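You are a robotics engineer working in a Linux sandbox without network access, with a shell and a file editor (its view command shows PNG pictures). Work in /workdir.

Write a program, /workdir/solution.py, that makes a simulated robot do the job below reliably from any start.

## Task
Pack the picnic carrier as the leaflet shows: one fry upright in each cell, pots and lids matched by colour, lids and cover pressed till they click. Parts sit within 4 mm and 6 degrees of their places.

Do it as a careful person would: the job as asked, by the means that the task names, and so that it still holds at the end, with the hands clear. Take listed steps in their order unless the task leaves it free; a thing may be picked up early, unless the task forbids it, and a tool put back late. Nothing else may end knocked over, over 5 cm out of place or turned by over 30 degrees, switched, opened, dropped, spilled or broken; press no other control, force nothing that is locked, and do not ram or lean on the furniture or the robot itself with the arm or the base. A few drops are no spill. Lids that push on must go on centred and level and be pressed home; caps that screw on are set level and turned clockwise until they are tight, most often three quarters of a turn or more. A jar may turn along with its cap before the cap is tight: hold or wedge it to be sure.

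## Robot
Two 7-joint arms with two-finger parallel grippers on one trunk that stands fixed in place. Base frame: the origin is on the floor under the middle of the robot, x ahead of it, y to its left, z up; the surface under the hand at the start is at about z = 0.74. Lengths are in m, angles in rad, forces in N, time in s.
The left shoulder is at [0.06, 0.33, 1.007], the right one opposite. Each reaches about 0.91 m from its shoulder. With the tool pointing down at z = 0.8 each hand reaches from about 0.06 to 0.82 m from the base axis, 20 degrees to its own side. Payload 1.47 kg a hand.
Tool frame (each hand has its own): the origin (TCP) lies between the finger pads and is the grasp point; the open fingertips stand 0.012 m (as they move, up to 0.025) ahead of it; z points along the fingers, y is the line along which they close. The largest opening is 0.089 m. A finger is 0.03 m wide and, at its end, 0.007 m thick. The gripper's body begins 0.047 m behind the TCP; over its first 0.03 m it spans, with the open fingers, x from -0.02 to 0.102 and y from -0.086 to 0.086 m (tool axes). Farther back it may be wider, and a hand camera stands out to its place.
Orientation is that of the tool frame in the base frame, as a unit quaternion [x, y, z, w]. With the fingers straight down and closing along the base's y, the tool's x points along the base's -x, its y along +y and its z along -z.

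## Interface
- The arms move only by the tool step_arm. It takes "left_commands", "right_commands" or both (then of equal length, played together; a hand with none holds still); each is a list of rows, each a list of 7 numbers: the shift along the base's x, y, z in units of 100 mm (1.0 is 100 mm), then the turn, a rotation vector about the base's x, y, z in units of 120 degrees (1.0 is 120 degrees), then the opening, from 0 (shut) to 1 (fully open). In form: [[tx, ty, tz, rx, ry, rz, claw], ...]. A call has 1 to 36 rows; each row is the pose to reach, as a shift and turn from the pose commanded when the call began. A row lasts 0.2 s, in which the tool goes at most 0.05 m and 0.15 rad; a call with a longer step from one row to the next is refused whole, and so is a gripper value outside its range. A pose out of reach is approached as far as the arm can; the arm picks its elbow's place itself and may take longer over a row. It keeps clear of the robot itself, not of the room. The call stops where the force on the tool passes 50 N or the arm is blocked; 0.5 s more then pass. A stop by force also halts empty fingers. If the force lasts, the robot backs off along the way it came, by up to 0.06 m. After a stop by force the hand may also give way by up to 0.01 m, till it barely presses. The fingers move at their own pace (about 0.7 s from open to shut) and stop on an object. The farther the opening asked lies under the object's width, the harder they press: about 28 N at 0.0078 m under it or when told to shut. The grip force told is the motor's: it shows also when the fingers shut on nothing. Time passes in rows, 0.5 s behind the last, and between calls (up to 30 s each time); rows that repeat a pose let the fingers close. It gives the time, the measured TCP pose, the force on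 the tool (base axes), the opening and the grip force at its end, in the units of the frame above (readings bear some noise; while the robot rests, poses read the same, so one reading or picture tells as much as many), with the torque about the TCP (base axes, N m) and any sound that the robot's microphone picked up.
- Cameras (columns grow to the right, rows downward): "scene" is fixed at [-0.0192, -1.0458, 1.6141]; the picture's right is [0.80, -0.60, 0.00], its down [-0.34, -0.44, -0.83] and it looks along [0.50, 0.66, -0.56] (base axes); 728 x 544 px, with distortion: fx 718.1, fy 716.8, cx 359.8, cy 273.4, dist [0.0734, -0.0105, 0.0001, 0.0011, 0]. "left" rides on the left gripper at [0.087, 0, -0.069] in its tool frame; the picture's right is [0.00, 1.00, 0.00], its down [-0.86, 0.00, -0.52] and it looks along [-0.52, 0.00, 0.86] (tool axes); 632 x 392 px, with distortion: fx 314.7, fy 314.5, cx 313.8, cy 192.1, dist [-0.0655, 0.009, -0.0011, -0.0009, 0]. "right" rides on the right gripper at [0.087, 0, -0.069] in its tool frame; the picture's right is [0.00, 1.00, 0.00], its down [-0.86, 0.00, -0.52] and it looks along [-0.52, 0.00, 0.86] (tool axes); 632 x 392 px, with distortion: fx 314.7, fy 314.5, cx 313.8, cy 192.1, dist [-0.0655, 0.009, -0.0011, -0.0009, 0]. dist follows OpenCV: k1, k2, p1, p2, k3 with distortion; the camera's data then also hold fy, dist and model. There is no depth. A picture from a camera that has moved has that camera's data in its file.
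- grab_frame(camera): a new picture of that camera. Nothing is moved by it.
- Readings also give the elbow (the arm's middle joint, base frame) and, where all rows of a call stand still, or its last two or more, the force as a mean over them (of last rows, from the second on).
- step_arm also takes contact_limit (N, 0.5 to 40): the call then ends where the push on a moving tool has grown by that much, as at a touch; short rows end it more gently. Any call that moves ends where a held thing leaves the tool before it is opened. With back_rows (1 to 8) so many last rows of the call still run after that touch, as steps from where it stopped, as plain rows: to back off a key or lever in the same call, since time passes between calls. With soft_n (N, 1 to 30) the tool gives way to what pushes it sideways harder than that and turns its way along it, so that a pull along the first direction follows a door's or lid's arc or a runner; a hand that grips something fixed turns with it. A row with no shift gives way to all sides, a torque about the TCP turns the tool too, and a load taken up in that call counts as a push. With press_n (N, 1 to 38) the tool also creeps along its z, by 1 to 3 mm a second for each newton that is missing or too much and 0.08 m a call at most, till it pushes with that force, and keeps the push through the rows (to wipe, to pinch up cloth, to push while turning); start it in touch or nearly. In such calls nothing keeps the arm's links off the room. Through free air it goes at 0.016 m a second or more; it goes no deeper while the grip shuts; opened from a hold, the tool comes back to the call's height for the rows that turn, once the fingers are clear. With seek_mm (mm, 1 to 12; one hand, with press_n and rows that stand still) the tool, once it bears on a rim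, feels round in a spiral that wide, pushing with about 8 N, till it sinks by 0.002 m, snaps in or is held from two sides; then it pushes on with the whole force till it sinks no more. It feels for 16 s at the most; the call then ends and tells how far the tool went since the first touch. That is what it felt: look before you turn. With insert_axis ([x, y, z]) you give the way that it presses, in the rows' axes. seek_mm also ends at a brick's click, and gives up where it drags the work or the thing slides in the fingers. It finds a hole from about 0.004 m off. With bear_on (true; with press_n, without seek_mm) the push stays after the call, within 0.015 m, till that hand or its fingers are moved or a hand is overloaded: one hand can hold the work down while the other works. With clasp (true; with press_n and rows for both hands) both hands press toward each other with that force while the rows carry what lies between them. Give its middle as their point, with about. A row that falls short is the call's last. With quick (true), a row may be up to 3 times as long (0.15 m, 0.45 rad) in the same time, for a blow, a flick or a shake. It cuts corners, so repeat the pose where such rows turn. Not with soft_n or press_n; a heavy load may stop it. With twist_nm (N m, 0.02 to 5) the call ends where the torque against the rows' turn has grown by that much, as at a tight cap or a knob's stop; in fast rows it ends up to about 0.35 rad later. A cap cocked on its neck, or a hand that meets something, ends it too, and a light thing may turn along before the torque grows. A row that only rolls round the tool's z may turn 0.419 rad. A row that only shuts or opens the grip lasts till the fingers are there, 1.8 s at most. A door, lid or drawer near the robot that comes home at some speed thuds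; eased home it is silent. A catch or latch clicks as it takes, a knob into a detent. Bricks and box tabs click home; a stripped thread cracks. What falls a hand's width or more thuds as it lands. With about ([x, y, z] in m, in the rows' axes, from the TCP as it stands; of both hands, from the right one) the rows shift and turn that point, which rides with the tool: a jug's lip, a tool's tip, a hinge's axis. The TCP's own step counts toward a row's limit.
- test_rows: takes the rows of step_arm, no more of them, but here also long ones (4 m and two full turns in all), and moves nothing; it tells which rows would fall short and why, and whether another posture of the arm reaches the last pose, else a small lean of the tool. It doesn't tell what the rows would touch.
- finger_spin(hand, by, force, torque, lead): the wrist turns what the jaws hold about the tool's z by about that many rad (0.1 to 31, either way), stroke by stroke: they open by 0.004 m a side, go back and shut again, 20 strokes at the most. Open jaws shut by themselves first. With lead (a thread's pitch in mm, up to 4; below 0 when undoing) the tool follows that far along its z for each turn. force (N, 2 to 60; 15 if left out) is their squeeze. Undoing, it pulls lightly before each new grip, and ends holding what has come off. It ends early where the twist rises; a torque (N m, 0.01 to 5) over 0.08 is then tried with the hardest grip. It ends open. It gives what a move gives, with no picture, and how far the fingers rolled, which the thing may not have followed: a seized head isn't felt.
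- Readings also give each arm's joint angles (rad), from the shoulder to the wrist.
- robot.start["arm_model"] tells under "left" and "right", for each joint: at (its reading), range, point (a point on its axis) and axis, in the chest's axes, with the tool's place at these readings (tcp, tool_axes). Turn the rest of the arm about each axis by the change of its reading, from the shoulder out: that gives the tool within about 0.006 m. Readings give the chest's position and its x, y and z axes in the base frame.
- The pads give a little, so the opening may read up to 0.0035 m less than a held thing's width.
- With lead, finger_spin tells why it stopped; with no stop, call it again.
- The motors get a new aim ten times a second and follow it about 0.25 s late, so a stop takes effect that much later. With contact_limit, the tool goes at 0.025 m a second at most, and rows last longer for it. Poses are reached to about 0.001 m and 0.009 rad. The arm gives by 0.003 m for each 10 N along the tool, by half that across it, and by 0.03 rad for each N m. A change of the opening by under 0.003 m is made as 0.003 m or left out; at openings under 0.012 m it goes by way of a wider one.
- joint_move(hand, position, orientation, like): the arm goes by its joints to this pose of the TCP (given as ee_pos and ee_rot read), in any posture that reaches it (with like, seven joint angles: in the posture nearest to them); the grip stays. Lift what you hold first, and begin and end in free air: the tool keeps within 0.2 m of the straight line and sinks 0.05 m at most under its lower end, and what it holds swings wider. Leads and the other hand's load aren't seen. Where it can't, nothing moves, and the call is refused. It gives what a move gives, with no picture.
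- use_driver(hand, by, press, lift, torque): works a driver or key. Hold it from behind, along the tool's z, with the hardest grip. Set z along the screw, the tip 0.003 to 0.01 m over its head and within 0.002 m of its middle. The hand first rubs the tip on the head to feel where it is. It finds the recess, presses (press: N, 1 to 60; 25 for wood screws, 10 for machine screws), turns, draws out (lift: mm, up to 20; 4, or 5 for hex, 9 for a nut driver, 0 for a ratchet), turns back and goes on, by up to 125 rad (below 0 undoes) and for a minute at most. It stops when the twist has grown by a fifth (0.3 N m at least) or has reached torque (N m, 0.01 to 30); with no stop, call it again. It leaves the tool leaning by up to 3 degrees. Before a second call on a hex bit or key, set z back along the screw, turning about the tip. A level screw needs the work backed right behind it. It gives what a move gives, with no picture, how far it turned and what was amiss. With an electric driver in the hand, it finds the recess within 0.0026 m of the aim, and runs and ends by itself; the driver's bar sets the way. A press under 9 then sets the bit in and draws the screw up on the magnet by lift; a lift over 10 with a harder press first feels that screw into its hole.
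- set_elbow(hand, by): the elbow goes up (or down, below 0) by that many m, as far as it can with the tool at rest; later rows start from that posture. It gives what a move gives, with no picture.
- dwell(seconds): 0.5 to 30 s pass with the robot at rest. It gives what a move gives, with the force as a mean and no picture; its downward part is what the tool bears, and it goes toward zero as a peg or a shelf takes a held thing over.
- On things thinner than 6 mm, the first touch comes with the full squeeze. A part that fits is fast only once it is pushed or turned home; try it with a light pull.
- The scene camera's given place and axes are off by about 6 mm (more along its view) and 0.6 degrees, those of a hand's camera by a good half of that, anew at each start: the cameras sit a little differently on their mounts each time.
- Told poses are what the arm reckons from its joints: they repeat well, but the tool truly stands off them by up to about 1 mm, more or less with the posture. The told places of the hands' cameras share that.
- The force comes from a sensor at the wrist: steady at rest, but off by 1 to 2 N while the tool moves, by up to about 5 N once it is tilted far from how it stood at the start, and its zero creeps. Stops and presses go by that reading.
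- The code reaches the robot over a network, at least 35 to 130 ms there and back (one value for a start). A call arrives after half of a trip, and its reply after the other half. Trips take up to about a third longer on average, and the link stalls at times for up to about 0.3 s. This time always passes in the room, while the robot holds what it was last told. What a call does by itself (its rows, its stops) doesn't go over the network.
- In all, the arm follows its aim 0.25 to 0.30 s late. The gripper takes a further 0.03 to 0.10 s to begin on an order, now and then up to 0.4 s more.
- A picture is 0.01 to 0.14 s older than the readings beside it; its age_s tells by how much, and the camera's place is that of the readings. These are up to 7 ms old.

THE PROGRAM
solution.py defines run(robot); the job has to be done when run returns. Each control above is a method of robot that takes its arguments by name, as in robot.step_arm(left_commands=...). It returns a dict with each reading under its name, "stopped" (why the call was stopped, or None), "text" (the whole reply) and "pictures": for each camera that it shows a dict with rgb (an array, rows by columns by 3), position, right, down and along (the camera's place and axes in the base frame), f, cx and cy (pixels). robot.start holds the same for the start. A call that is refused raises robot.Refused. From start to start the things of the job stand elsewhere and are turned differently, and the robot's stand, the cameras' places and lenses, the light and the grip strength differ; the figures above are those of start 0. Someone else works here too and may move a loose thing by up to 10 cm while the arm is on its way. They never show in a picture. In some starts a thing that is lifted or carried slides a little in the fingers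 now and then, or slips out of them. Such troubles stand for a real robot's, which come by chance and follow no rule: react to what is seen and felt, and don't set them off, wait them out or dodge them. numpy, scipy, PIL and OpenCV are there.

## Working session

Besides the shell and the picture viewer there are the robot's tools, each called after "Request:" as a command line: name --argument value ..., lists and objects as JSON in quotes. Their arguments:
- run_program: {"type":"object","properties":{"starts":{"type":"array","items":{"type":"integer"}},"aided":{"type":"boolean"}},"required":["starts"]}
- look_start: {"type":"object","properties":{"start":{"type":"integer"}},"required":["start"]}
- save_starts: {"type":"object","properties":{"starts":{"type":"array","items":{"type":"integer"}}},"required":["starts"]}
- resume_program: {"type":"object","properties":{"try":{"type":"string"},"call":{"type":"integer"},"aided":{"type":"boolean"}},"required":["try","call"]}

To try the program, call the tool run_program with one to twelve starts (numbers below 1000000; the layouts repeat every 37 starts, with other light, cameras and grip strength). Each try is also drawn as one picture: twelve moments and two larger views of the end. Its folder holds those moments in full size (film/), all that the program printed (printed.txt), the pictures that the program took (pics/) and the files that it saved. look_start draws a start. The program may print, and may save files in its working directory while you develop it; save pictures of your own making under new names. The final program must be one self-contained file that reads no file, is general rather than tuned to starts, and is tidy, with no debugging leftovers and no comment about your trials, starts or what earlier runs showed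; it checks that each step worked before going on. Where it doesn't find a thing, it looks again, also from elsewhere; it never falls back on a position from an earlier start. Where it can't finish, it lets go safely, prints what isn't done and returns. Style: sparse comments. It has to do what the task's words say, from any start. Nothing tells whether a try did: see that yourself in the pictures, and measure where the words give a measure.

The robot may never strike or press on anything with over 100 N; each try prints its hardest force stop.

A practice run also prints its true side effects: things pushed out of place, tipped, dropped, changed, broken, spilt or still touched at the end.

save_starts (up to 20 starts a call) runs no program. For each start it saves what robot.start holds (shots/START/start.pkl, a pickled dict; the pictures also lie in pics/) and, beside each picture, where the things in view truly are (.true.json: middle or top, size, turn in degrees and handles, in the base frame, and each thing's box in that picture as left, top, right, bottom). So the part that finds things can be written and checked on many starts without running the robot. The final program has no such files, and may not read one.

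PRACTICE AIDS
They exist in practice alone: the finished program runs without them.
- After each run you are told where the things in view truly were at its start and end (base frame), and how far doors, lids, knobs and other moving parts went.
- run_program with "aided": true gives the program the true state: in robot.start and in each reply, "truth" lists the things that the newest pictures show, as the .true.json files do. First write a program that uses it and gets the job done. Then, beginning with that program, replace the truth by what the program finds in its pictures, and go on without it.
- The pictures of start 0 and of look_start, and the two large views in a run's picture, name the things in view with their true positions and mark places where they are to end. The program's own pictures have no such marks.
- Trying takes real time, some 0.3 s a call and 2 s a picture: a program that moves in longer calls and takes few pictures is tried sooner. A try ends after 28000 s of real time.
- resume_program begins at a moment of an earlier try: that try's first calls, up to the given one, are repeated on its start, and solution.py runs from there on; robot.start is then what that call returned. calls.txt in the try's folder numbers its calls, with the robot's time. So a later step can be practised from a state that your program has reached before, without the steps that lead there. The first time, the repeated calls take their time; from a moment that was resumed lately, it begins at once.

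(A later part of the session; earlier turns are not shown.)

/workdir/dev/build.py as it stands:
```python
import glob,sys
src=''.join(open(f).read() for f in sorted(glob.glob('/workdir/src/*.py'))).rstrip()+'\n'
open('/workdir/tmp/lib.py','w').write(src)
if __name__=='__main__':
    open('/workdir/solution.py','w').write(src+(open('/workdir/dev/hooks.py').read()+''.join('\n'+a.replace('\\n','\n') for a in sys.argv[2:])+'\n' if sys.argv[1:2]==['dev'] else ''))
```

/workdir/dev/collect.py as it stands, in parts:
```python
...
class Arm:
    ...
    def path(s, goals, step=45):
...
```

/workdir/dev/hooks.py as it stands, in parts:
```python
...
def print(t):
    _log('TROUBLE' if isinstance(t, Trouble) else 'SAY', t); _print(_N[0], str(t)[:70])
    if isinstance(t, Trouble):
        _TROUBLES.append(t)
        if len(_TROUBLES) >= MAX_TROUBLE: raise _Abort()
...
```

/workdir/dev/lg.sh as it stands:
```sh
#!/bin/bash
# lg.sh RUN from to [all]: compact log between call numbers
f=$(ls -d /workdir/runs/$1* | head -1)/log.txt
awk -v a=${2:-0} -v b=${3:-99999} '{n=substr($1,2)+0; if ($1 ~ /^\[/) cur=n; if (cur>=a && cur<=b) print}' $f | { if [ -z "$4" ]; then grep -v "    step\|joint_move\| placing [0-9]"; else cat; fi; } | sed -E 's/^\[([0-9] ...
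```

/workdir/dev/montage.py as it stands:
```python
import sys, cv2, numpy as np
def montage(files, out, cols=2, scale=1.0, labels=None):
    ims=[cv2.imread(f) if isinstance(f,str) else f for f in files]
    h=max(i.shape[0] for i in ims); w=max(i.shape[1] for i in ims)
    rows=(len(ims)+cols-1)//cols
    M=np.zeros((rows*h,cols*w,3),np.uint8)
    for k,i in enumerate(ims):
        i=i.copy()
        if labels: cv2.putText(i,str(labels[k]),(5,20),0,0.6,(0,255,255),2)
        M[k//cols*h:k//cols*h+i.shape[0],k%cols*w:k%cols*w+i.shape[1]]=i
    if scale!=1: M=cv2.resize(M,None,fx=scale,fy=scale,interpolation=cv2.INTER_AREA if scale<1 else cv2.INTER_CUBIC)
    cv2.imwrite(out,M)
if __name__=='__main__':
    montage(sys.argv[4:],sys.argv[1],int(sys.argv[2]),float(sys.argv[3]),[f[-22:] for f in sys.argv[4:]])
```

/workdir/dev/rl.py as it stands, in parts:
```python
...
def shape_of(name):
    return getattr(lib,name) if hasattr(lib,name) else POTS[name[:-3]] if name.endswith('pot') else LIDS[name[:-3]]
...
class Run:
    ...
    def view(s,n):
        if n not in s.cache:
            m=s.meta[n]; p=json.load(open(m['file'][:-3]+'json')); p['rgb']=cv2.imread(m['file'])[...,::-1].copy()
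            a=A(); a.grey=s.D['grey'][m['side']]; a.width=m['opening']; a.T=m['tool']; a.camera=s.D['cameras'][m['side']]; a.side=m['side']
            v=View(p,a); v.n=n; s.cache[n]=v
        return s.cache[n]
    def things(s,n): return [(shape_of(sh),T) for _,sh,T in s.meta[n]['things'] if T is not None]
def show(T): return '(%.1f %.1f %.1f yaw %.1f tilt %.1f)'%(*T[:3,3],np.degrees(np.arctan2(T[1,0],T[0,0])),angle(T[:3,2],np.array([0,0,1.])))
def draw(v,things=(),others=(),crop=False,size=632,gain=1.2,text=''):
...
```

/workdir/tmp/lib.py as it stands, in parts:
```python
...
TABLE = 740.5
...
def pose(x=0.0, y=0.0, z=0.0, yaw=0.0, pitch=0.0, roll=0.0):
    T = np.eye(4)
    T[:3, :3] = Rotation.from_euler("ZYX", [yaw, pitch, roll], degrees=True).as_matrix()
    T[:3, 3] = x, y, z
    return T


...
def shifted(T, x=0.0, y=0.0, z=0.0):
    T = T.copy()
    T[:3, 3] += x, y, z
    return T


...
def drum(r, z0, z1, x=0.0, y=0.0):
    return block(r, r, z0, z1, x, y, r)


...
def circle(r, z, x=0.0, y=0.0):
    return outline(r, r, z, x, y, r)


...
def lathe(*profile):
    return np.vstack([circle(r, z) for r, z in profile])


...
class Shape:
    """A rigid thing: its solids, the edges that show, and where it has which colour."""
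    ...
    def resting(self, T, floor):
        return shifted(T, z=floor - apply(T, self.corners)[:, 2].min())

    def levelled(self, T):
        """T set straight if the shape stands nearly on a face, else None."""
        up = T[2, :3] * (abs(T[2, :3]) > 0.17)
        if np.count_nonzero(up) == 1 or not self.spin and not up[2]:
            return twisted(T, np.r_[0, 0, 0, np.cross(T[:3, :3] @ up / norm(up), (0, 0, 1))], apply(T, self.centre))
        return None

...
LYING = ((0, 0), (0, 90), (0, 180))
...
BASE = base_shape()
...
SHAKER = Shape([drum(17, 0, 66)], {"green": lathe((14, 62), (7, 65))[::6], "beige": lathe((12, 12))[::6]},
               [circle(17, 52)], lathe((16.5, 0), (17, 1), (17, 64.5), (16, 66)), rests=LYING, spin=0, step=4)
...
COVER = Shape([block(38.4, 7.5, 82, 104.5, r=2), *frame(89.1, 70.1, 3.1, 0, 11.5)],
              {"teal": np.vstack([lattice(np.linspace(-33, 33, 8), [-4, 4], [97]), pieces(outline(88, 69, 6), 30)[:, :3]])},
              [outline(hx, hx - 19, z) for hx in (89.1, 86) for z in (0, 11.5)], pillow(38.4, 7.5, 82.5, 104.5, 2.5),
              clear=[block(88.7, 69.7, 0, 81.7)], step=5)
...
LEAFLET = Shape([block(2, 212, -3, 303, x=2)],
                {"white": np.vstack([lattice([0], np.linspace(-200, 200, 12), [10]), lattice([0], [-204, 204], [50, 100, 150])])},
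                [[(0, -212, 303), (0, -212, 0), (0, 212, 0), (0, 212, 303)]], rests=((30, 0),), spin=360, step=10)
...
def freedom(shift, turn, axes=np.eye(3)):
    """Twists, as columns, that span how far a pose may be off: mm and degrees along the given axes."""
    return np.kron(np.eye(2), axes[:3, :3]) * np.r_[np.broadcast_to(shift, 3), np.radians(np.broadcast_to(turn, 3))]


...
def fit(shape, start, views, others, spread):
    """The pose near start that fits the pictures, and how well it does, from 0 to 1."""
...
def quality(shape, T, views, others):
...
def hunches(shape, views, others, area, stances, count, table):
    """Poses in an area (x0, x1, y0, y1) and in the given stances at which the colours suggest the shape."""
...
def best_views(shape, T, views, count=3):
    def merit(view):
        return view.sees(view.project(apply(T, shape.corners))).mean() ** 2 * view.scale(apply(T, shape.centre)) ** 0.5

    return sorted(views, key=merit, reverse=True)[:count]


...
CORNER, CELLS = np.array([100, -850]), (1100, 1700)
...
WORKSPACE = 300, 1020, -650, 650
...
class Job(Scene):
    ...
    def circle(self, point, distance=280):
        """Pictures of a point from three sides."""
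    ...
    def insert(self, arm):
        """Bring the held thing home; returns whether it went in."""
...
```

```bash
cd /workdir; dev/lg.sh 015_start16 0 430 | grep -v "refit BASE\|refit HOLDER\|refit [wpy]\|  plan" | grep -v "search .* 8 1" | cut -c1-130| awk '$1>290 || /PACK|descend short [1-9][0-9]|TROUBLE|SURVEY/'
```

```text
89 SURVEY floors [740.2 740.2] base (589.5 91.8 740.2 yaw -84.0 tilt 0.1) missing ['cover']
89 PACK white pot (445.1 -67.3 740.2 yaw -0.0 tilt 0.0)
108 PACKED white pot True
108 PACK purple pot (567.5 -201.4 740.3 yaw -0.1 tilt 0.0)
129 PACKED purple pot True
129 PACK yellow pot (632.8 -72.8 740.3 yaw 0.1 tilt 0.0)
150 PACKED yellow pot True
150 PACK white lid (472.1 -279.9 740.3 yaw -0.3 tilt 0.0)
169 descend short 25.7
173 PACKED white lid True
173 PACK purple lid (438.5 36.1 740.4 yaw -0.6 tilt 0.0)
191 descend short 25.8
195 PACKED purple lid True
195 PACK yellow lid (549.6 -109.9 740.2 yaw -0.1 tilt 0.0)
213 descend short 25.7
217 PACKED yellow lid True
217 PACK shaker (746.5 81.4 740.1 yaw 0.2 tilt 0.0)
235 PACKED shaker True
235 PACK ice pack (456.6 403.5 740.1 yaw 42.0 tilt 0.0)
257 PACKED ice pack True
257 PACK holder (497.2 262.7 740.2 yaw 91.8 tilt 0.0)
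279 PACKED holder True
279 PACK long divider (697.8 283.1 746.2 yaw -84.5 tilt 0.0)
295 grip LONG q 0.69 d [-0.3 -0.4 -0.2] r [0 0.4 -0.3] err [0.4 -1 0.2]
295 grip LONG q 0.77 d [0.5 -0.3 -4.9] r [0 -1.3 -0.2] err [1.1 -0.9 -4.4]
296 descend short 3.7
297 insert True
301 refit LONG q 0.69 d [0.3 0.1 0] err [0.5 0 -0.9]
301 inspect True local (0.0 -0.3 3.0 yaw -0.0 tilt 0.0)
301 PACKED long divider True
301 PACK short divider (658.4 279.1 746.2 yaw -84.6 tilt 0.0)
301 plan left cost 2.6 w 3 pick[0.1 lean 0 bear -79 slack 122 open 18] place[0.8 lean 0 bear 29 slack 176 open 13 seat 1 drop 14]
308 refit RACK q 0.73 d [0 0.3 0] 
308 refit SHORT q 0.65 d [-1 0.2 0] r [0 -0.3 0] err [1.4 0.6 0.1]
308 plan left cost 2.6 w 3 pick[0.0 lean 0 bear -79 slack 124 open 18] place[0.9 lean 0 bear 29 slack 176 open 13 seat 1 drop 14]
311 descend short 0.3
312 took w 2.7 q [-0.4 0.7 0.6 1.6 -0.5 0.9 -1.1]
317 grip SHORT q 0.36 d [-0.1 -0.3 -0.1] err [0.9 0.4 -0.7]
317 grip SHORT q 0.52 d [0.4 -0.2 -4.1] r [0 -2.9 -0.2] err [1.5 0.4 -4.6]
317 placing NONE
319 grip SHORT q 0.64 d [0 -0.1 0] err [1.5 0.3 -4.6]
319 grip SHORT q 0.65 d [0.7 0 -1.3] r [0 -0.3 0] err [2.1 0.4 -5.9]
321 descend short 3.1
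322 insert True
326 descend short 10.7
327 press 6 proud 1.7 clicks [0, 0]
330 refit SHORT q 0.84 d [0.4 -2.3 0] err [-0.1 0.3 -0.9]
330 inspect True local (14.2 -0.1 3.0 yaw 89.9 tilt 0.0)
330 PACKED short divider True
330 PACK short divider (618.6 275.5 746.2 yaw -84.5 tilt 0.0)
330 plan left cost 2.5 w 3 pick[0.2 lean -0 bear 101 slack 162 open 18] place[0.6 lean -0 bear 32 slack 159 open 13 seat 0 drop 14
337 refit RACK q 0.73 d [-0.5 -0.2 0] 
337 refit SHORT q 0.59 d [-1 0.2 0] r [0 -0.4 -0.1] err [0.1 -0.6 0.2]
337 plan left cost 2.5 w 3 pick[0.0 lean 0 bear 101 slack 165 open 18] place[0.8 lean -0 bear 32 slack 159 open 13 seat 0 drop 14]
340 descend short -0.1
341 took w 2.7 q [-0.1 0.5 0.2 1.9 -0.1 0.8 1.8]
346 grip SHORT q 0.38 d [0.2 -0.3 0.1] r [0 -0.3 -0.2] err [0.1 -0.2 -0.3]
346 grip SHORT q 0.54 d [0.8 -0.3 -3.9] r [0 -3.2 -0.2] err [0.6 -0.2 -4.3]
346 placing NONE
349 grip SHORT q 0.26 d [0 0 -0] err [0.8 -0.4 -3.9]
349 grip SHORT q 0.25 d [0.6 0 -1.2] err [1.4 -0.4 -5.1]
350 descend short 33.7
353 grip SHORT q 0.30 d [0 -0.1 0] err [1.2 0.7 -4.4]
353 grip SHORT q 0.29 d [0.4 -0.1 -0.9] err [1.7 0.7 -5.2]
354 descend short 33.7
357 grip SHORT q 0.28 d [0 -0.1 0] err [1.1 0.4 -4.9]
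357 grip SHORT q 0.32 d [0.4 0 -0.8] err [1.5 0.5 -5.7]
358 descend short 29.9
361 grip SHORT q 0.34 d [0 0 -0] err [0.8 -0.4 -4.4]
361 grip SHORT q 0.38 d [0.6 0 -1] err [1.3 -0.4 -5.4]
362 descend short 2.9
363 insert True
367 descend short 10.9
368 press 6 proud 1.9 clicks [0, 0]
371 refit SHORT q 0.00 d [0.3 0.5 0] err [1.9 3.2 -0.9]
380 refit SHORT q 0.11 d [0 -0.8 0] r [0 0 -0.3] err [0.6 0 -0.9]
380 inspect False local (-16.5 0.0 3.0 yaw 90.0 tilt 0.0)
380 TROUBLE the short divider does not sit right
381 RECOVER short divider
390 refit RACK q 0.84 d [-1.2 0 -0.1] 
390 search SHORT 3 1 q 0.25 (435.3 73.0 741.6 yaw -89.7 tilt 90.0)
390 search SHORT 3 1 q 0.13 (692.7 179.8 745.1 yaw -171.2 tilt 86.1)
390 search SHORT 3 1 q 0.24 (461.5 -28.1 767.7 yaw -83.7 tilt 92.8)
390 search SHORT 3 1 q 0.24 (484.6 -25.0 794.8 yaw -82.2 tilt 98.9)
419 refit RACK q 0.51 d [2.9 -1.2 0] 
419 TROUBLE the short divider is not to be seen
419 RECOVER short divider
429 refit RACK q 0.84 d [-2.7 0.5 -0.1] 
429 search SHORT 3 1 q 0.11 (772.2 223.5 741.7 yaw -132.3 tilt 90.0)
429 search SHORT 3 1 q 0.18 (709.1 197.5 749.1 yaw -84.0 tilt 96.2)
429 search SHORT 3 1 q 0.25 (462.4 -29.4 766.8 yaw -83.1 tilt 90.5)
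429 search SHORT 3 1 q 0.26 (485.8 -22.2 791.9 yaw -79.4 tilt 94.2)
```

```bash
cd /workdir; dev/lg.sh 015_start1 567 573 all; dev/lg.sh 015_start1 583 585 all;  dev/lg.sh 015_start16 0 89 | grep -i "cover\|BASE\|LEAF"; python dev/rl.py 015_start16 3 632 317:grip 349:grip 371:SHORT 374:SHORT 377:SHORT 380:SHORT
```

```text
567 refit FRY q 0.67 d [0.7 0.5 0] err [-0.4 -0.1 0.3]
567 plan left cost 11.5 w 19 pick[4.0 lean 60 bear 17 slack 287 open 34] place[3.2 lean -30 bear 26 slack 20 open 28 seat 4 drop 0]
569 step l 9 [634.4 262.3 809.1] F [0.3, 0.4, 0.2] w 0.0349 q [1.5 1.2 -1.2 2.1 2.8 0.3 -1.6] 
570 step l 10 [634.2 263.3 783.4] F [0.0, 0.0, 0.0] w 0.0349 q [1.5 1.3 -1.2 2.1 2.9 0.4 -1.5] 
570 descend short -0.4
571 step l 2 [634.2 263.3 783.4] F [-0.1, 0.0, -0.1] w 0.0 q [1.5 1.3 -1.2 2.1 2.9 0.4 -1.5] 
572 step l 2 [634.2 263.3 783.4] F [-0.1, 0.0, -0.1] w 0.0339 q [1.5 1.3 -1.2 2.1 2.9 0.4 -1.5] 
572 TROUBLE the grip on the fry missed
573 step l 5 [633.9 263.8 808.2] F [0.4, 0.6, 0.2] w 0.0339 q [1.5 1.3 -1.2 2.1 2.8 0.4 -1.5] 
573 plan right cost 11.8 w 19 pick[4.1 lean 60 bear -36 slack 28 open 34] place[3.5 lean -30 bear -43 slack 29 open 28 seat 4 drop 6]
583 step r 10 [639.9 262.8 784] F [0.6, -0.6, 1.3] w 0.0346 q [0.8 1.3 0.1 0.9 -1.6 0.6 1.9] 
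583 descend short -0.2
584 step r 2 [639.9 262.9 784.5] F [0.6, -0.6, 2.0] w 0.0134 q [0.8 1.3 0.1 0.9 -1.6 0.6 1.9] 
585 step r 2 [639.9 262.7 784.1] F [0.3, -0.7, 1.2] w 0.0346 q [0.8 1.3 0.1 0.9 -1.6 0.6 1.9] 
585 TROUBLE the grip on the fry missed
33 search BASE 8 1 q 0.79 (588.7 91.4 740.5 yaw -83.1 tilt 0.0)
33 search LEAFLET 8 1 q 0.68 (800.2 105.1 745.0 yaw -2.3 tilt 30.0)
60 search COVER 8 1 q 0.35 (726.7 -239.1 740.2 yaw 78.2 tilt 0.0)
89 search COVER 16 1 q 0.28 (722.6 -238.9 740.1 yaw 78.7 tilt 0.0)
89 SURVEY floors [740.2 740.2] base (589.5 91.8 740.2 yaw -84.0 tilt 0.1) missing ['cover']
```

View /workdir/tmp/o.png

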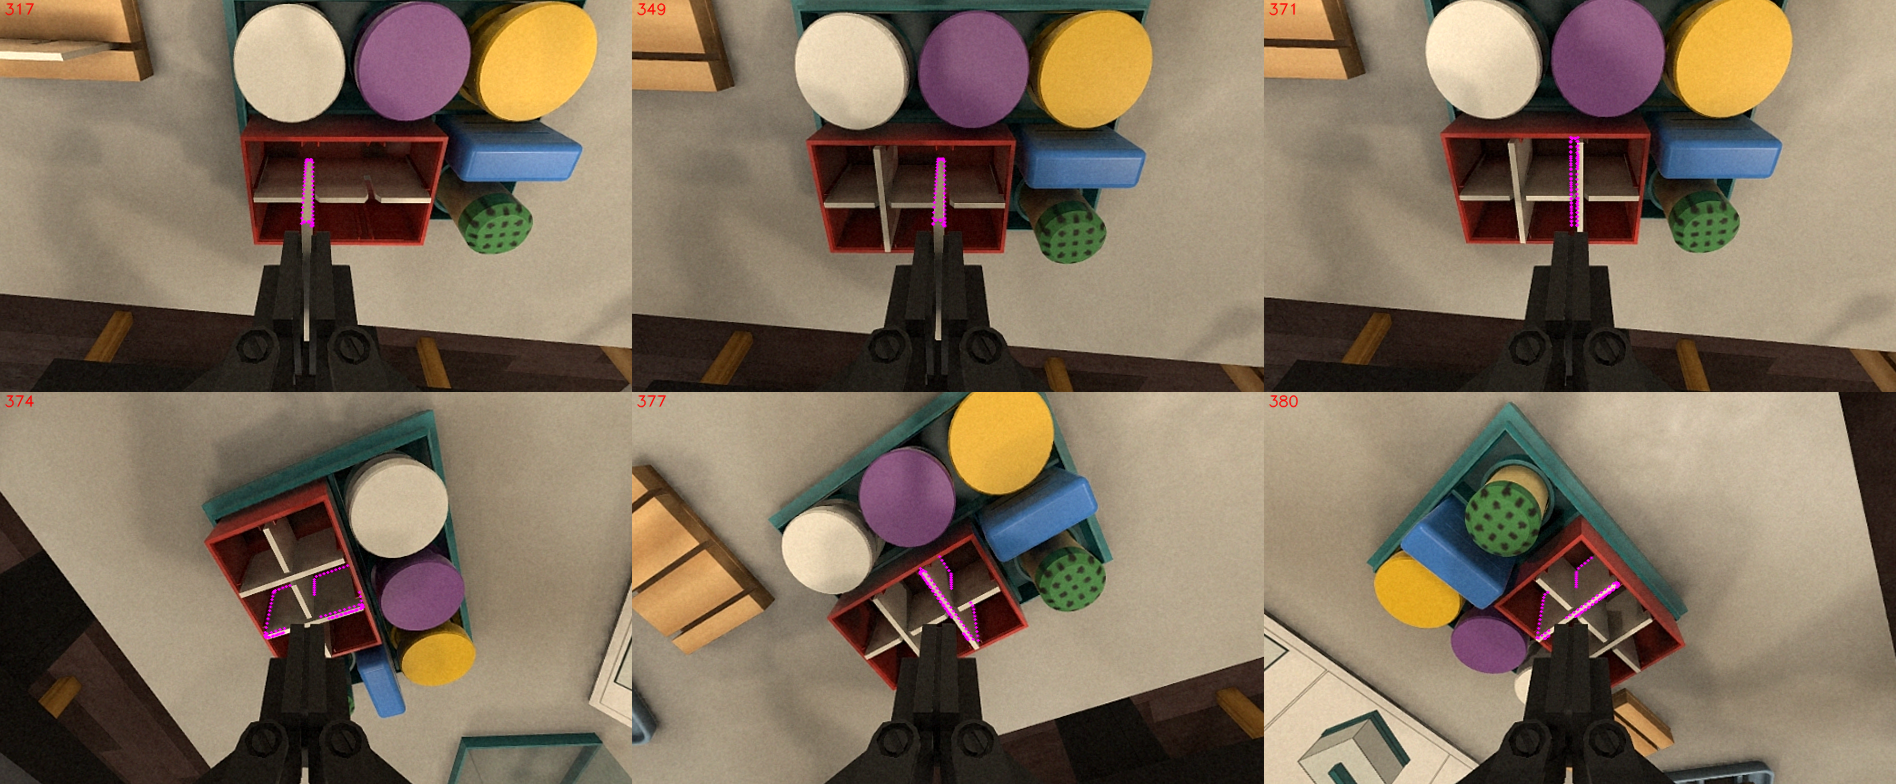

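```bash
cd /workdir; cat > tmp/v2.py <<'E'
import sys; sys.path.insert(0,'dev')
from rl import *
R=Run('015_start16')
ims=[]
for f in R.fits:
    if f['shape']=='COVER':
        v=[R.view(n) for n in f['views']]; oth=[(shape_of(n),t) for n,t in f['others']]
        print(f['views'],f['q'])
        for x in v: ims.append(draw(x,[(COVER,f['U'])],oth,crop=True,size=500))
cv2.imwrite('tmp/o.png',np.vstack([np.hstack(ims[i:i+3]) for i in range(0,len(ims),3)]))
for r in '015_start1','015_start16':
    R=Run(r)
    for side in 'left','right':
        E=np.array([f['err'] for f in R.fits if f['who']=='refit' and f['err'] is not None and R.meta[f['views'][0]]['side']==side and f['shape'] not in ('FRY',) and f['n']<190])
        C=R.D['cameras'][side]
        print(r,side,len(E),E.mean(0) if len(E) else '',E.std(0) if len(E) else '',C[:3,3],R.D['floors'][side])
E
python tmp/v2.py 2>&1 | grep -v Warn
```

```text
[29, 26, 16] 0.34731872650147133
[85, 82, 29] 0.28466455508186655
015_start1 left 2 [ 0.1  0.6 -0.8] [0.2 0.2 0.1] [ 91.9  -1.9 -75. ] 739.3171451398952
015_start1 right 27 [0.  0.  0.9] [0.3 0.5 0.1] [ 89.4  -0.3 -68.4] 740.9985238248646
015_start16 left 23 [ 1.1 -0.5  0.1] [0.5 0.3 0.1] [ 87.5   2.1 -68.1] 740.188514174345
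015_start16 right 0   [ 91.4   1.6 -72.7] 740.1966871860719
```

View /workdir/tmp/o.png

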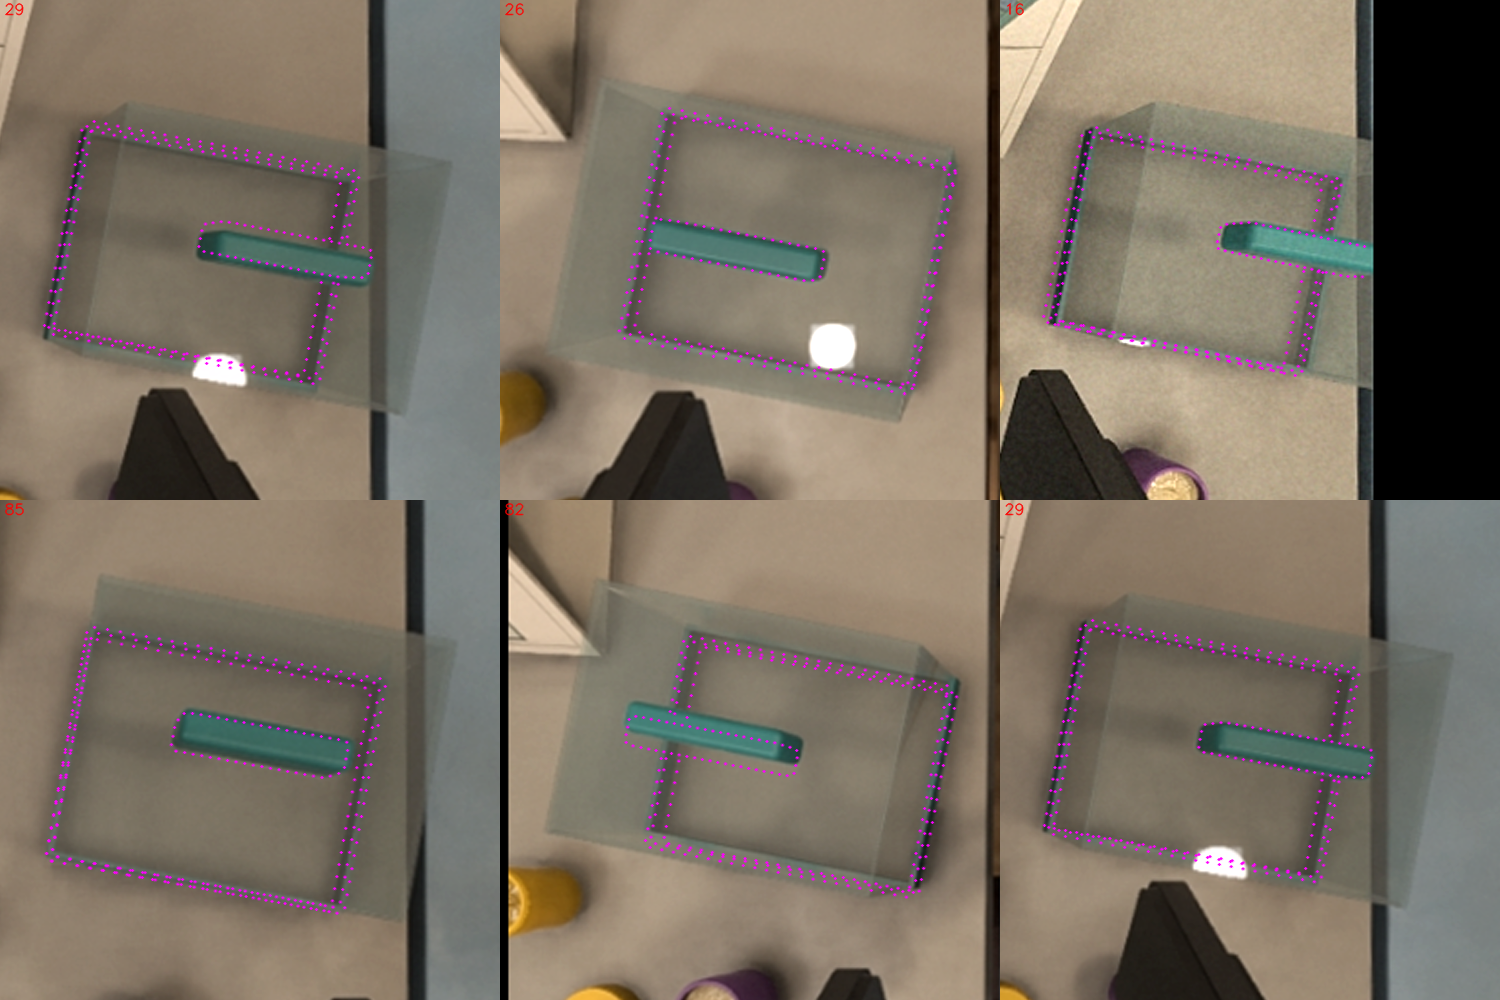

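```bash
cd /workdir; cat > tmp/v3.py <<'E'
import sys; sys.path.insert(0,'dev')
from rl import *
R=Run('015_start16')
ns=[n for n in R.meta if 33<n<=60]; print(ns,[R.meta[n]['side'] for n in ns])
ims=[]
T=pose(590,91,740.2,-83)
for n in ns:
    v=R.view(n); U,q=fit(BASE,T,[v],[],freedom((10,10,7),(0,0,3))); print(n,show(U),round(q,2))
    ims.append(draw(v,[(BASE,R.things(62)[0][1])],size=470))
cv2.imwrite('tmp/o.png',np.vstack([np.hstack(ims[i:i+4]) for i in range(0,len(ims),4)]))
E
python tmp/v3.py 2>&1 | tail -12
```

```text
[36, 39, 42, 45, 51, 54, 57, 60] ['left', 'left', 'left', 'left', 'right', 'right', 'right', 'right']
36 (590.3 90.0 740.5 yaw -82.8 tilt 0.0) 0.92
Traceback (most recent call last):
  File "/workdir/tmp/v3.py", line 9, in <module>
    ims.append(draw(v,[(BASE,R.things(62)[0][1])],size=470))
                             ~~~~~~~~^^^^
  File "/workdir/dev/rl.py", line 23, in things
    def things(s,n): return [(shape_of(sh),T) for _,sh,T in s.meta[n]['things'] if T is not None]
                                                            ~~~~~~^^^
KeyError: 62
```

```bash
cd /workdir; sed -i 's/R.things(62)/R.things(66)/; s/^T=pose/print([n for n in R.meta if 60<n<70]); T=pose/' tmp/v3.py; sed -i 's/R.things(66)/R.things(min(m for m in R.meta if m>60))/' tmp/v3.py; python tmp/v3.py 2>&1 | tail -12
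```

```text
[36, 39, 42, 45, 51, 54, 57, 60] ['left', 'left', 'left', 'left', 'right', 'right', 'right', 'right']
[66, 69]
36 (590.3 90.0 740.5 yaw -82.8 tilt 0.0) 0.92
39 (590.2 90.0 740.1 yaw -82.8 tilt 0.0) 0.94
42 (590.3 90.3 740.0 yaw -82.8 tilt 0.0) 0.94
45 (589.9 89.9 740.1 yaw -82.7 tilt 0.0) 0.95
51 (589.4 91.8 740.4 yaw -83.9 tilt 0.0) 0.92
54 (589.4 91.7 740.0 yaw -84.0 tilt 0.0) 0.92
57 (589.4 91.8 740.0 yaw -84.0 tilt 0.0) 0.91
60 (589.4 91.7 740.4 yaw -84.0 tilt 0.0) 0.94
```

View /workdir/tmp/o.png

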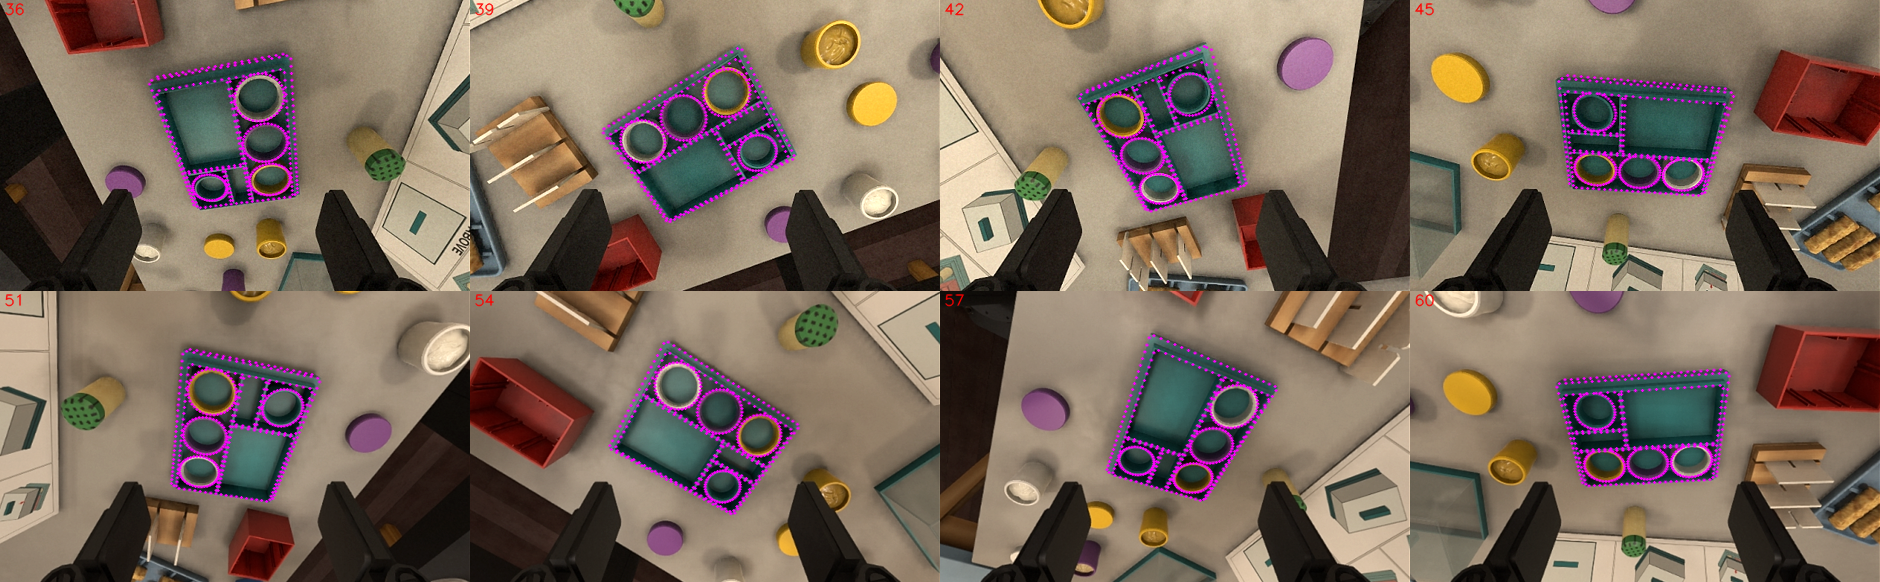

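```bash
cd /workdir; cat > tmp/v4.py <<'E'
import sys; sys.path.insert(0,'dev')
from rl import *
R=Run('015_start16')
v=[R.view(n) for n in (374,377,380)]
th=R.things(374); names=[n for n,_,T in R.meta[374]['things'] if T is not None]
base,_=fit(BASE,th[0][1],v,th[4:],freedom((5,5,1),(0,0,3))); print('base',show(base),_)
for nm,(s,T) in zip(names,th):
    if 'lid' in nm or nm in('shaker','ice pack','holder','long divider','short divider'):
        U,q=fit(s,T,v,[o for o in th if o[1] is not T],freedom((4,4,4),(0.5,0.5,2))); print(nm,show(inv(base)@U),round(q,2))
for r in '015_start1','015_start16':
    R=Run(r); views=[R.view(n) for n in sorted(R.meta)[:8]]
    base=R.things(sorted(R.meta)[9])[0]
    H=hunches(LEAFLET,views,[base],WORKSPACE,[LEAFLET.resting(LEAFLET.rests[0],TABLE)],12,np.zeros(CELLS,bool))
    for T in H:
        U,q=fit(LEAFLET,T,best_views(LEAFLET,T,views),[base],freedom((16,16,1),(0,0,4.5)))
        print(show(T),show(U),round(q,2),[v.n for v in best_views(LEAFLET,T,views)],round(quality(LEAFLET,U,views,[base]),2))
E
python tmp/v4.py 2>&1 | tail -40
```

```text
base (596.9 87.1 740.1 yaw -82.7 tilt 0.0) 0.7687608570354313
white lid (-55.6 36.6 40.1 yaw -135.0 tilt 0.0) 0.79
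purple lid (0.2 37.4 40.0 yaw -150.0 tilt 0.0) 0.89
yellow lid (55.1 37.4 40.0 yaw -165.0 tilt 0.0) 0.88
shaker (54.0 -41.3 4.2 yaw -165.0 tilt 0.0) 0.74
ice pack (53.5 -3.4 68.5 yaw -179.8 tilt 180.0) 0.82
holder (-29.0 -28.2 6.2 yaw 180.0 tilt 0.0) 0.87
long divider (-31.7 -28.2 10.1 yaw 180.0 tilt 0.0) 0.06
short divider (-45.0 -28.0 10.1 yaw -90.0 tilt 0.0) 0.09
short divider (-12.1 -27.7 10.1 yaw -90.1 tilt 0.0) 0.14
(663.5 -24.6 745.1 yaw -4.0 tilt 30.0) (660.9 -22.4 745.0 yaw -3.1 tilt 30.0) 0.81 [31, 28, 17] 0.7
(834.0 90.7 745.1 yaw -8.0 tilt 30.0) (818.1 79.8 745.1 yaw -9.0 tilt 30.0) 0.17 [28, 14, 11] 0.18
(663.3 -110.0 745.1 yaw 0.0 tilt 30.0) (656.1 -106.8 745.1 yaw -3.0 tilt 30.0) 0.55 [31, 28, 17] 0.5
(663.3 60.0 745.1 yaw 0.0 tilt 30.0) (664.4 55.9 745.2 yaw -2.9 tilt 30.0) 0.56 [31, 28, 17] 0.5
(834.0 -179.3 745.1 yaw -8.0 tilt 30.0) (845.6 -165.6 745.1 yaw -7.8 tilt 30.0) 0.24 [25, 28, 14] 0.22
(834.0 -270.7 745.1 yaw 8.0 tilt 30.0) (813.9 -297.6 745.1 yaw 13.8 tilt 30.0) 0.2 [25, 28, 14] 0.2
(803.3 -260.0 745.1 yaw 0.0 tilt 30.0) (803.1 -272.0 745.1 yaw 2.3 tilt 30.0) 0.21 [25, 28, 14] 0.21
(853.3 120.0 745.1 yaw 0.0 tilt 30.0) (869.9 119.7 745.1 yaw -3.0 tilt 30.0) 0.29 [28, 14, 11] 0.32
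(843.3 90.0 745.1 yaw 0.0 tilt 30.0) (832.5 92.3 745.1 yaw -2.7 tilt 30.0) 0.22 [28, 14, 11] 0.22
(877.9 -276.2 745.1 yaw 20.0 tilt 30.0) (870.8 -282.8 745.1 yaw 23.3 tilt 30.0) 0.21 [25, 28, 14] 0.21
(684.9 -14.0 745.1 yaw -12.0 tilt 30.0) (668.4 -12.3 745.1 yaw -5.3 tilt 30.0) 0.49 [31, 17, 14] 0.43
(634.9 -14.0 745.1 yaw -12.0 tilt 30.0) (658.7 -26.8 745.1 yaw -6.0 tilt 30.0) 0.35 [31, 17, 14] 0.37
(803.3 100.0 745.1 yaw 0.0 tilt 30.0) (803.2 102.7 745.1 yaw -1.8 tilt 30.0) 0.69 [16, 29, 13] 0.67
(824.0 100.7 745.1 yaw -8.0 tilt 30.0) (803.2 102.9 745.1 yaw -2.0 tilt 30.0) 0.67 [16, 29, 13] 0.66
(846.2 111.2 745.1 yaw -16.0 tilt 30.0) (856.7 111.4 745.1 yaw -20.3 tilt 30.0) 0.3 [16, 29, 13] 0.29
(813.3 20.0 745.1 yaw 0.0 tilt 30.0) (800.4 19.5 745.1 yaw -1.9 tilt 30.0) 0.42 [16, 29, 13] 0.4
(844.9 176.0 745.1 yaw -12.0 tilt 30.0) (846.7 187.2 745.1 yaw -14.6 tilt 30.0) 0.29 [13, 16, 29] 0.29
(823.5 -95.4 745.1 yaw 4.0 tilt 30.0) (804.3 -89.2 745.1 yaw 0.9 tilt 30.0) 0.29 [16, 29, 13] 0.28
(853.3 140.0 745.1 yaw 0.0 tilt 30.0) (862.4 128.2 745.1 yaw 2.3 tilt 30.0) 0.29 [16, 29, 13] 0.26
(383.3 0.0 745.1 yaw 0.0 tilt 30.0) (382.8 3.5 745.1 yaw -0.5 tilt 30.0) 0.22 [19, 32, 10] 0.18
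(846.2 201.2 745.1 yaw -16.0 tilt 30.0) (848.0 186.8 745.1 yaw -16.3 tilt 30.0) 0.33 [13, 16, 29] 0.31
(854.9 -106.0 745.1 yaw 12.0 tilt 30.0) (877.7 -103.7 745.1 yaw 8.4 tilt 30.0) 0.26 [16, 29, 13] 0.23
(834.0 89.3 745.1 yaw 8.0 tilt 30.0) (824.7 90.5 745.1 yaw 3.4 tilt 30.0) 0.33 [16, 29, 13] 0.31
(933.5 -14.6 745.1 yaw -4.0 tilt 30.0) (916.7 -16.7 745.1 yaw -3.9 tilt 30.0) 0.21 [16, 29, 13] 0.17
```

```bash
cd /workdir; cat > tmp/v5.py <<'E'
import sys; sys.path.insert(0,'dev')
from rl import *
R=Run('015_start1')
for t in R.meta[563]['truth']:
    if 'fry' in t['name'] or 'shaker' in t['name']: print(t)
# shaker profile
F=[(R,f) for f in R.fits if f['shape']=='SHAKER' and f['who']!='search' and f['err'] is not None][::5]
R2=Run('015_start16'); F+=[(R2,f) for f in R2.fits if f['shape']=='SHAKER' and f['who']!='search' and f['err'] is not None]
for r,rt,zc,zt,zl in [(17,16,64.5,66,52),(17,15,64,66,52),(17,14,63,66,52),(16.7,15,64,66,52),(16.7,15,64,66,51),(17,15,64,66,51),(17,15,63,65,51),(16.5,15.5,65,66,52)]:
    S=Shape([drum(r, 0, 66)], SHAKER.paint,[circle(r, zl)], lathe((r-.5, 0), (r, 1), (r, zc), (rt, zt)), rests=LYING, spin=0, step=4)
    lib.SHAKER=S; out=[]
    for Q,f in F:
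        v=[Q.view(n) for n in f['views']]; oth=[(shape_of(n),t) for n,t in f['others']]
        T=shifted(f['U'],*-f['err']); T=S.levelled(T); T=shifted(T,z=Q.D['floors'][v[0].arm.side]-740)
        U,q=fit(S,T,v,oth,freedom(5,1)); out.append([q,U[2,3]-T[2,3]])
    out=np.array(out); print((r,rt,zc,zt,zl),out[:,0].mean().round(3),out[:,1])
E
python tmp/v5.py 2>&1 | tail -40 | cut -c1-330
```

```text
{'name': 'parmesan shaker', 'centre': [0.472, -0.101, 0.779], 'size': [0.034, 0.034, 0.066], 'yaw': 119.0, 'tilt': 0, 'foot_top_z': [0.746, 0.812]}
{'name': 'fry holder', 'centre': [0.497, -0.02, 0.771], 'size': [0.102, 0.069, 0.05], 'yaw': 83.0, 'tilt': 0, 'foot_top_z': [0.746, 0.796]}
{'name': 'zucchini fry', 'centre': [0.514, -0.023, 0.788], 'size': [0.021, 0.019, 0.076], 'yaw': -97.0, 'tilt': 180, 'foot_top_z': [0.75, 0.826]}
{'name': 'zucchini fry', 'centre': [0.485, 0.018, 0.788], 'size': [0.021, 0.019, 0.076], 'yaw': -6.0, 'tilt': 0, 'foot_top_z': [0.75, 0.826]}
{'name': 'zucchini fry', 'centre': [0.477, -0.057, 0.788], 'size': [0.021, 0.019, 0.076], 'yaw': 173.0, 'tilt': 0, 'foot_top_z': [0.75, 0.826]}
{'name': 'zucchini fry', 'centre': [0.51, -0.058, 0.788], 'size': [0.021, 0.019, 0.076], 'yaw': 174.0, 'tilt': 0, 'foot_top_z': [0.75, 0.826]}
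{'name': 'zucchini fry', 'centre': [0.479, -0.016, 0.788], 'size': [0.021, 0.019, 0.076], 'yaw': -98.0, 'tilt': 0, 'foot_top_z': [0.75, 0.826]}
{'name': 'zucchini fry', 'centre': [0.683, 0.272, 0.762], 'size': [0.021, 0.019, 0.076], 'yaw': -80.0, 'tilt': 90, 'foot_top_z': [0.753, 0.772]}
(17, 16, 64.5, 66, 52) 0.716 [-0.3 -3.  -3.  -2.3 -3.7 -3.3 -1.5 -1.5 -3.2 -3.9 -1.5]
(17, 15, 64, 66, 52) 0.82 [-1.1 -2.2 -2.1 -1.5 -2.7 -2.4 -1.  -1.  -2.7 -2.7 -1.1]
(17, 14, 63, 66, 52) 0.863 [-0.5 -1.2 -1.3 -0.6 -1.5 -1.3 -0.  -0.  -1.2 -1.3 -0.2]
(16.7, 15, 64, 66, 52) 0.743 [-0.3 -2.  -1.7 -1.5 -2.4 -2.1  0.8  0.8 -1.8 -1.8  0.5]
(16.7, 15, 64, 66, 51) 0.708 [ 1.2 -1.7 -1.8 -1.3 -2.6 -1.7  0.5  0.5 -2.1 -1.9  0.1]
(17, 15, 64, 66, 51) 0.773 [ 0.5 -2.1 -2.2 -1.4 -2.6 -2.2 -1.2 -1.2 -2.4 -2.2  0.1]
(17, 15, 63, 65, 51) 0.817 [-0.4 -0.8 -0.8 -0.2 -1.4 -1.  -0.2 -0.2 -1.5 -1.5 -0.4]
(16.5, 15.5, 65, 66, 52) 0.689 [ 1.1 -2.3 -2.2 -1.6 -2.7 -2.4  0.9  0.9 -3.8 -3.7  0.4]
```

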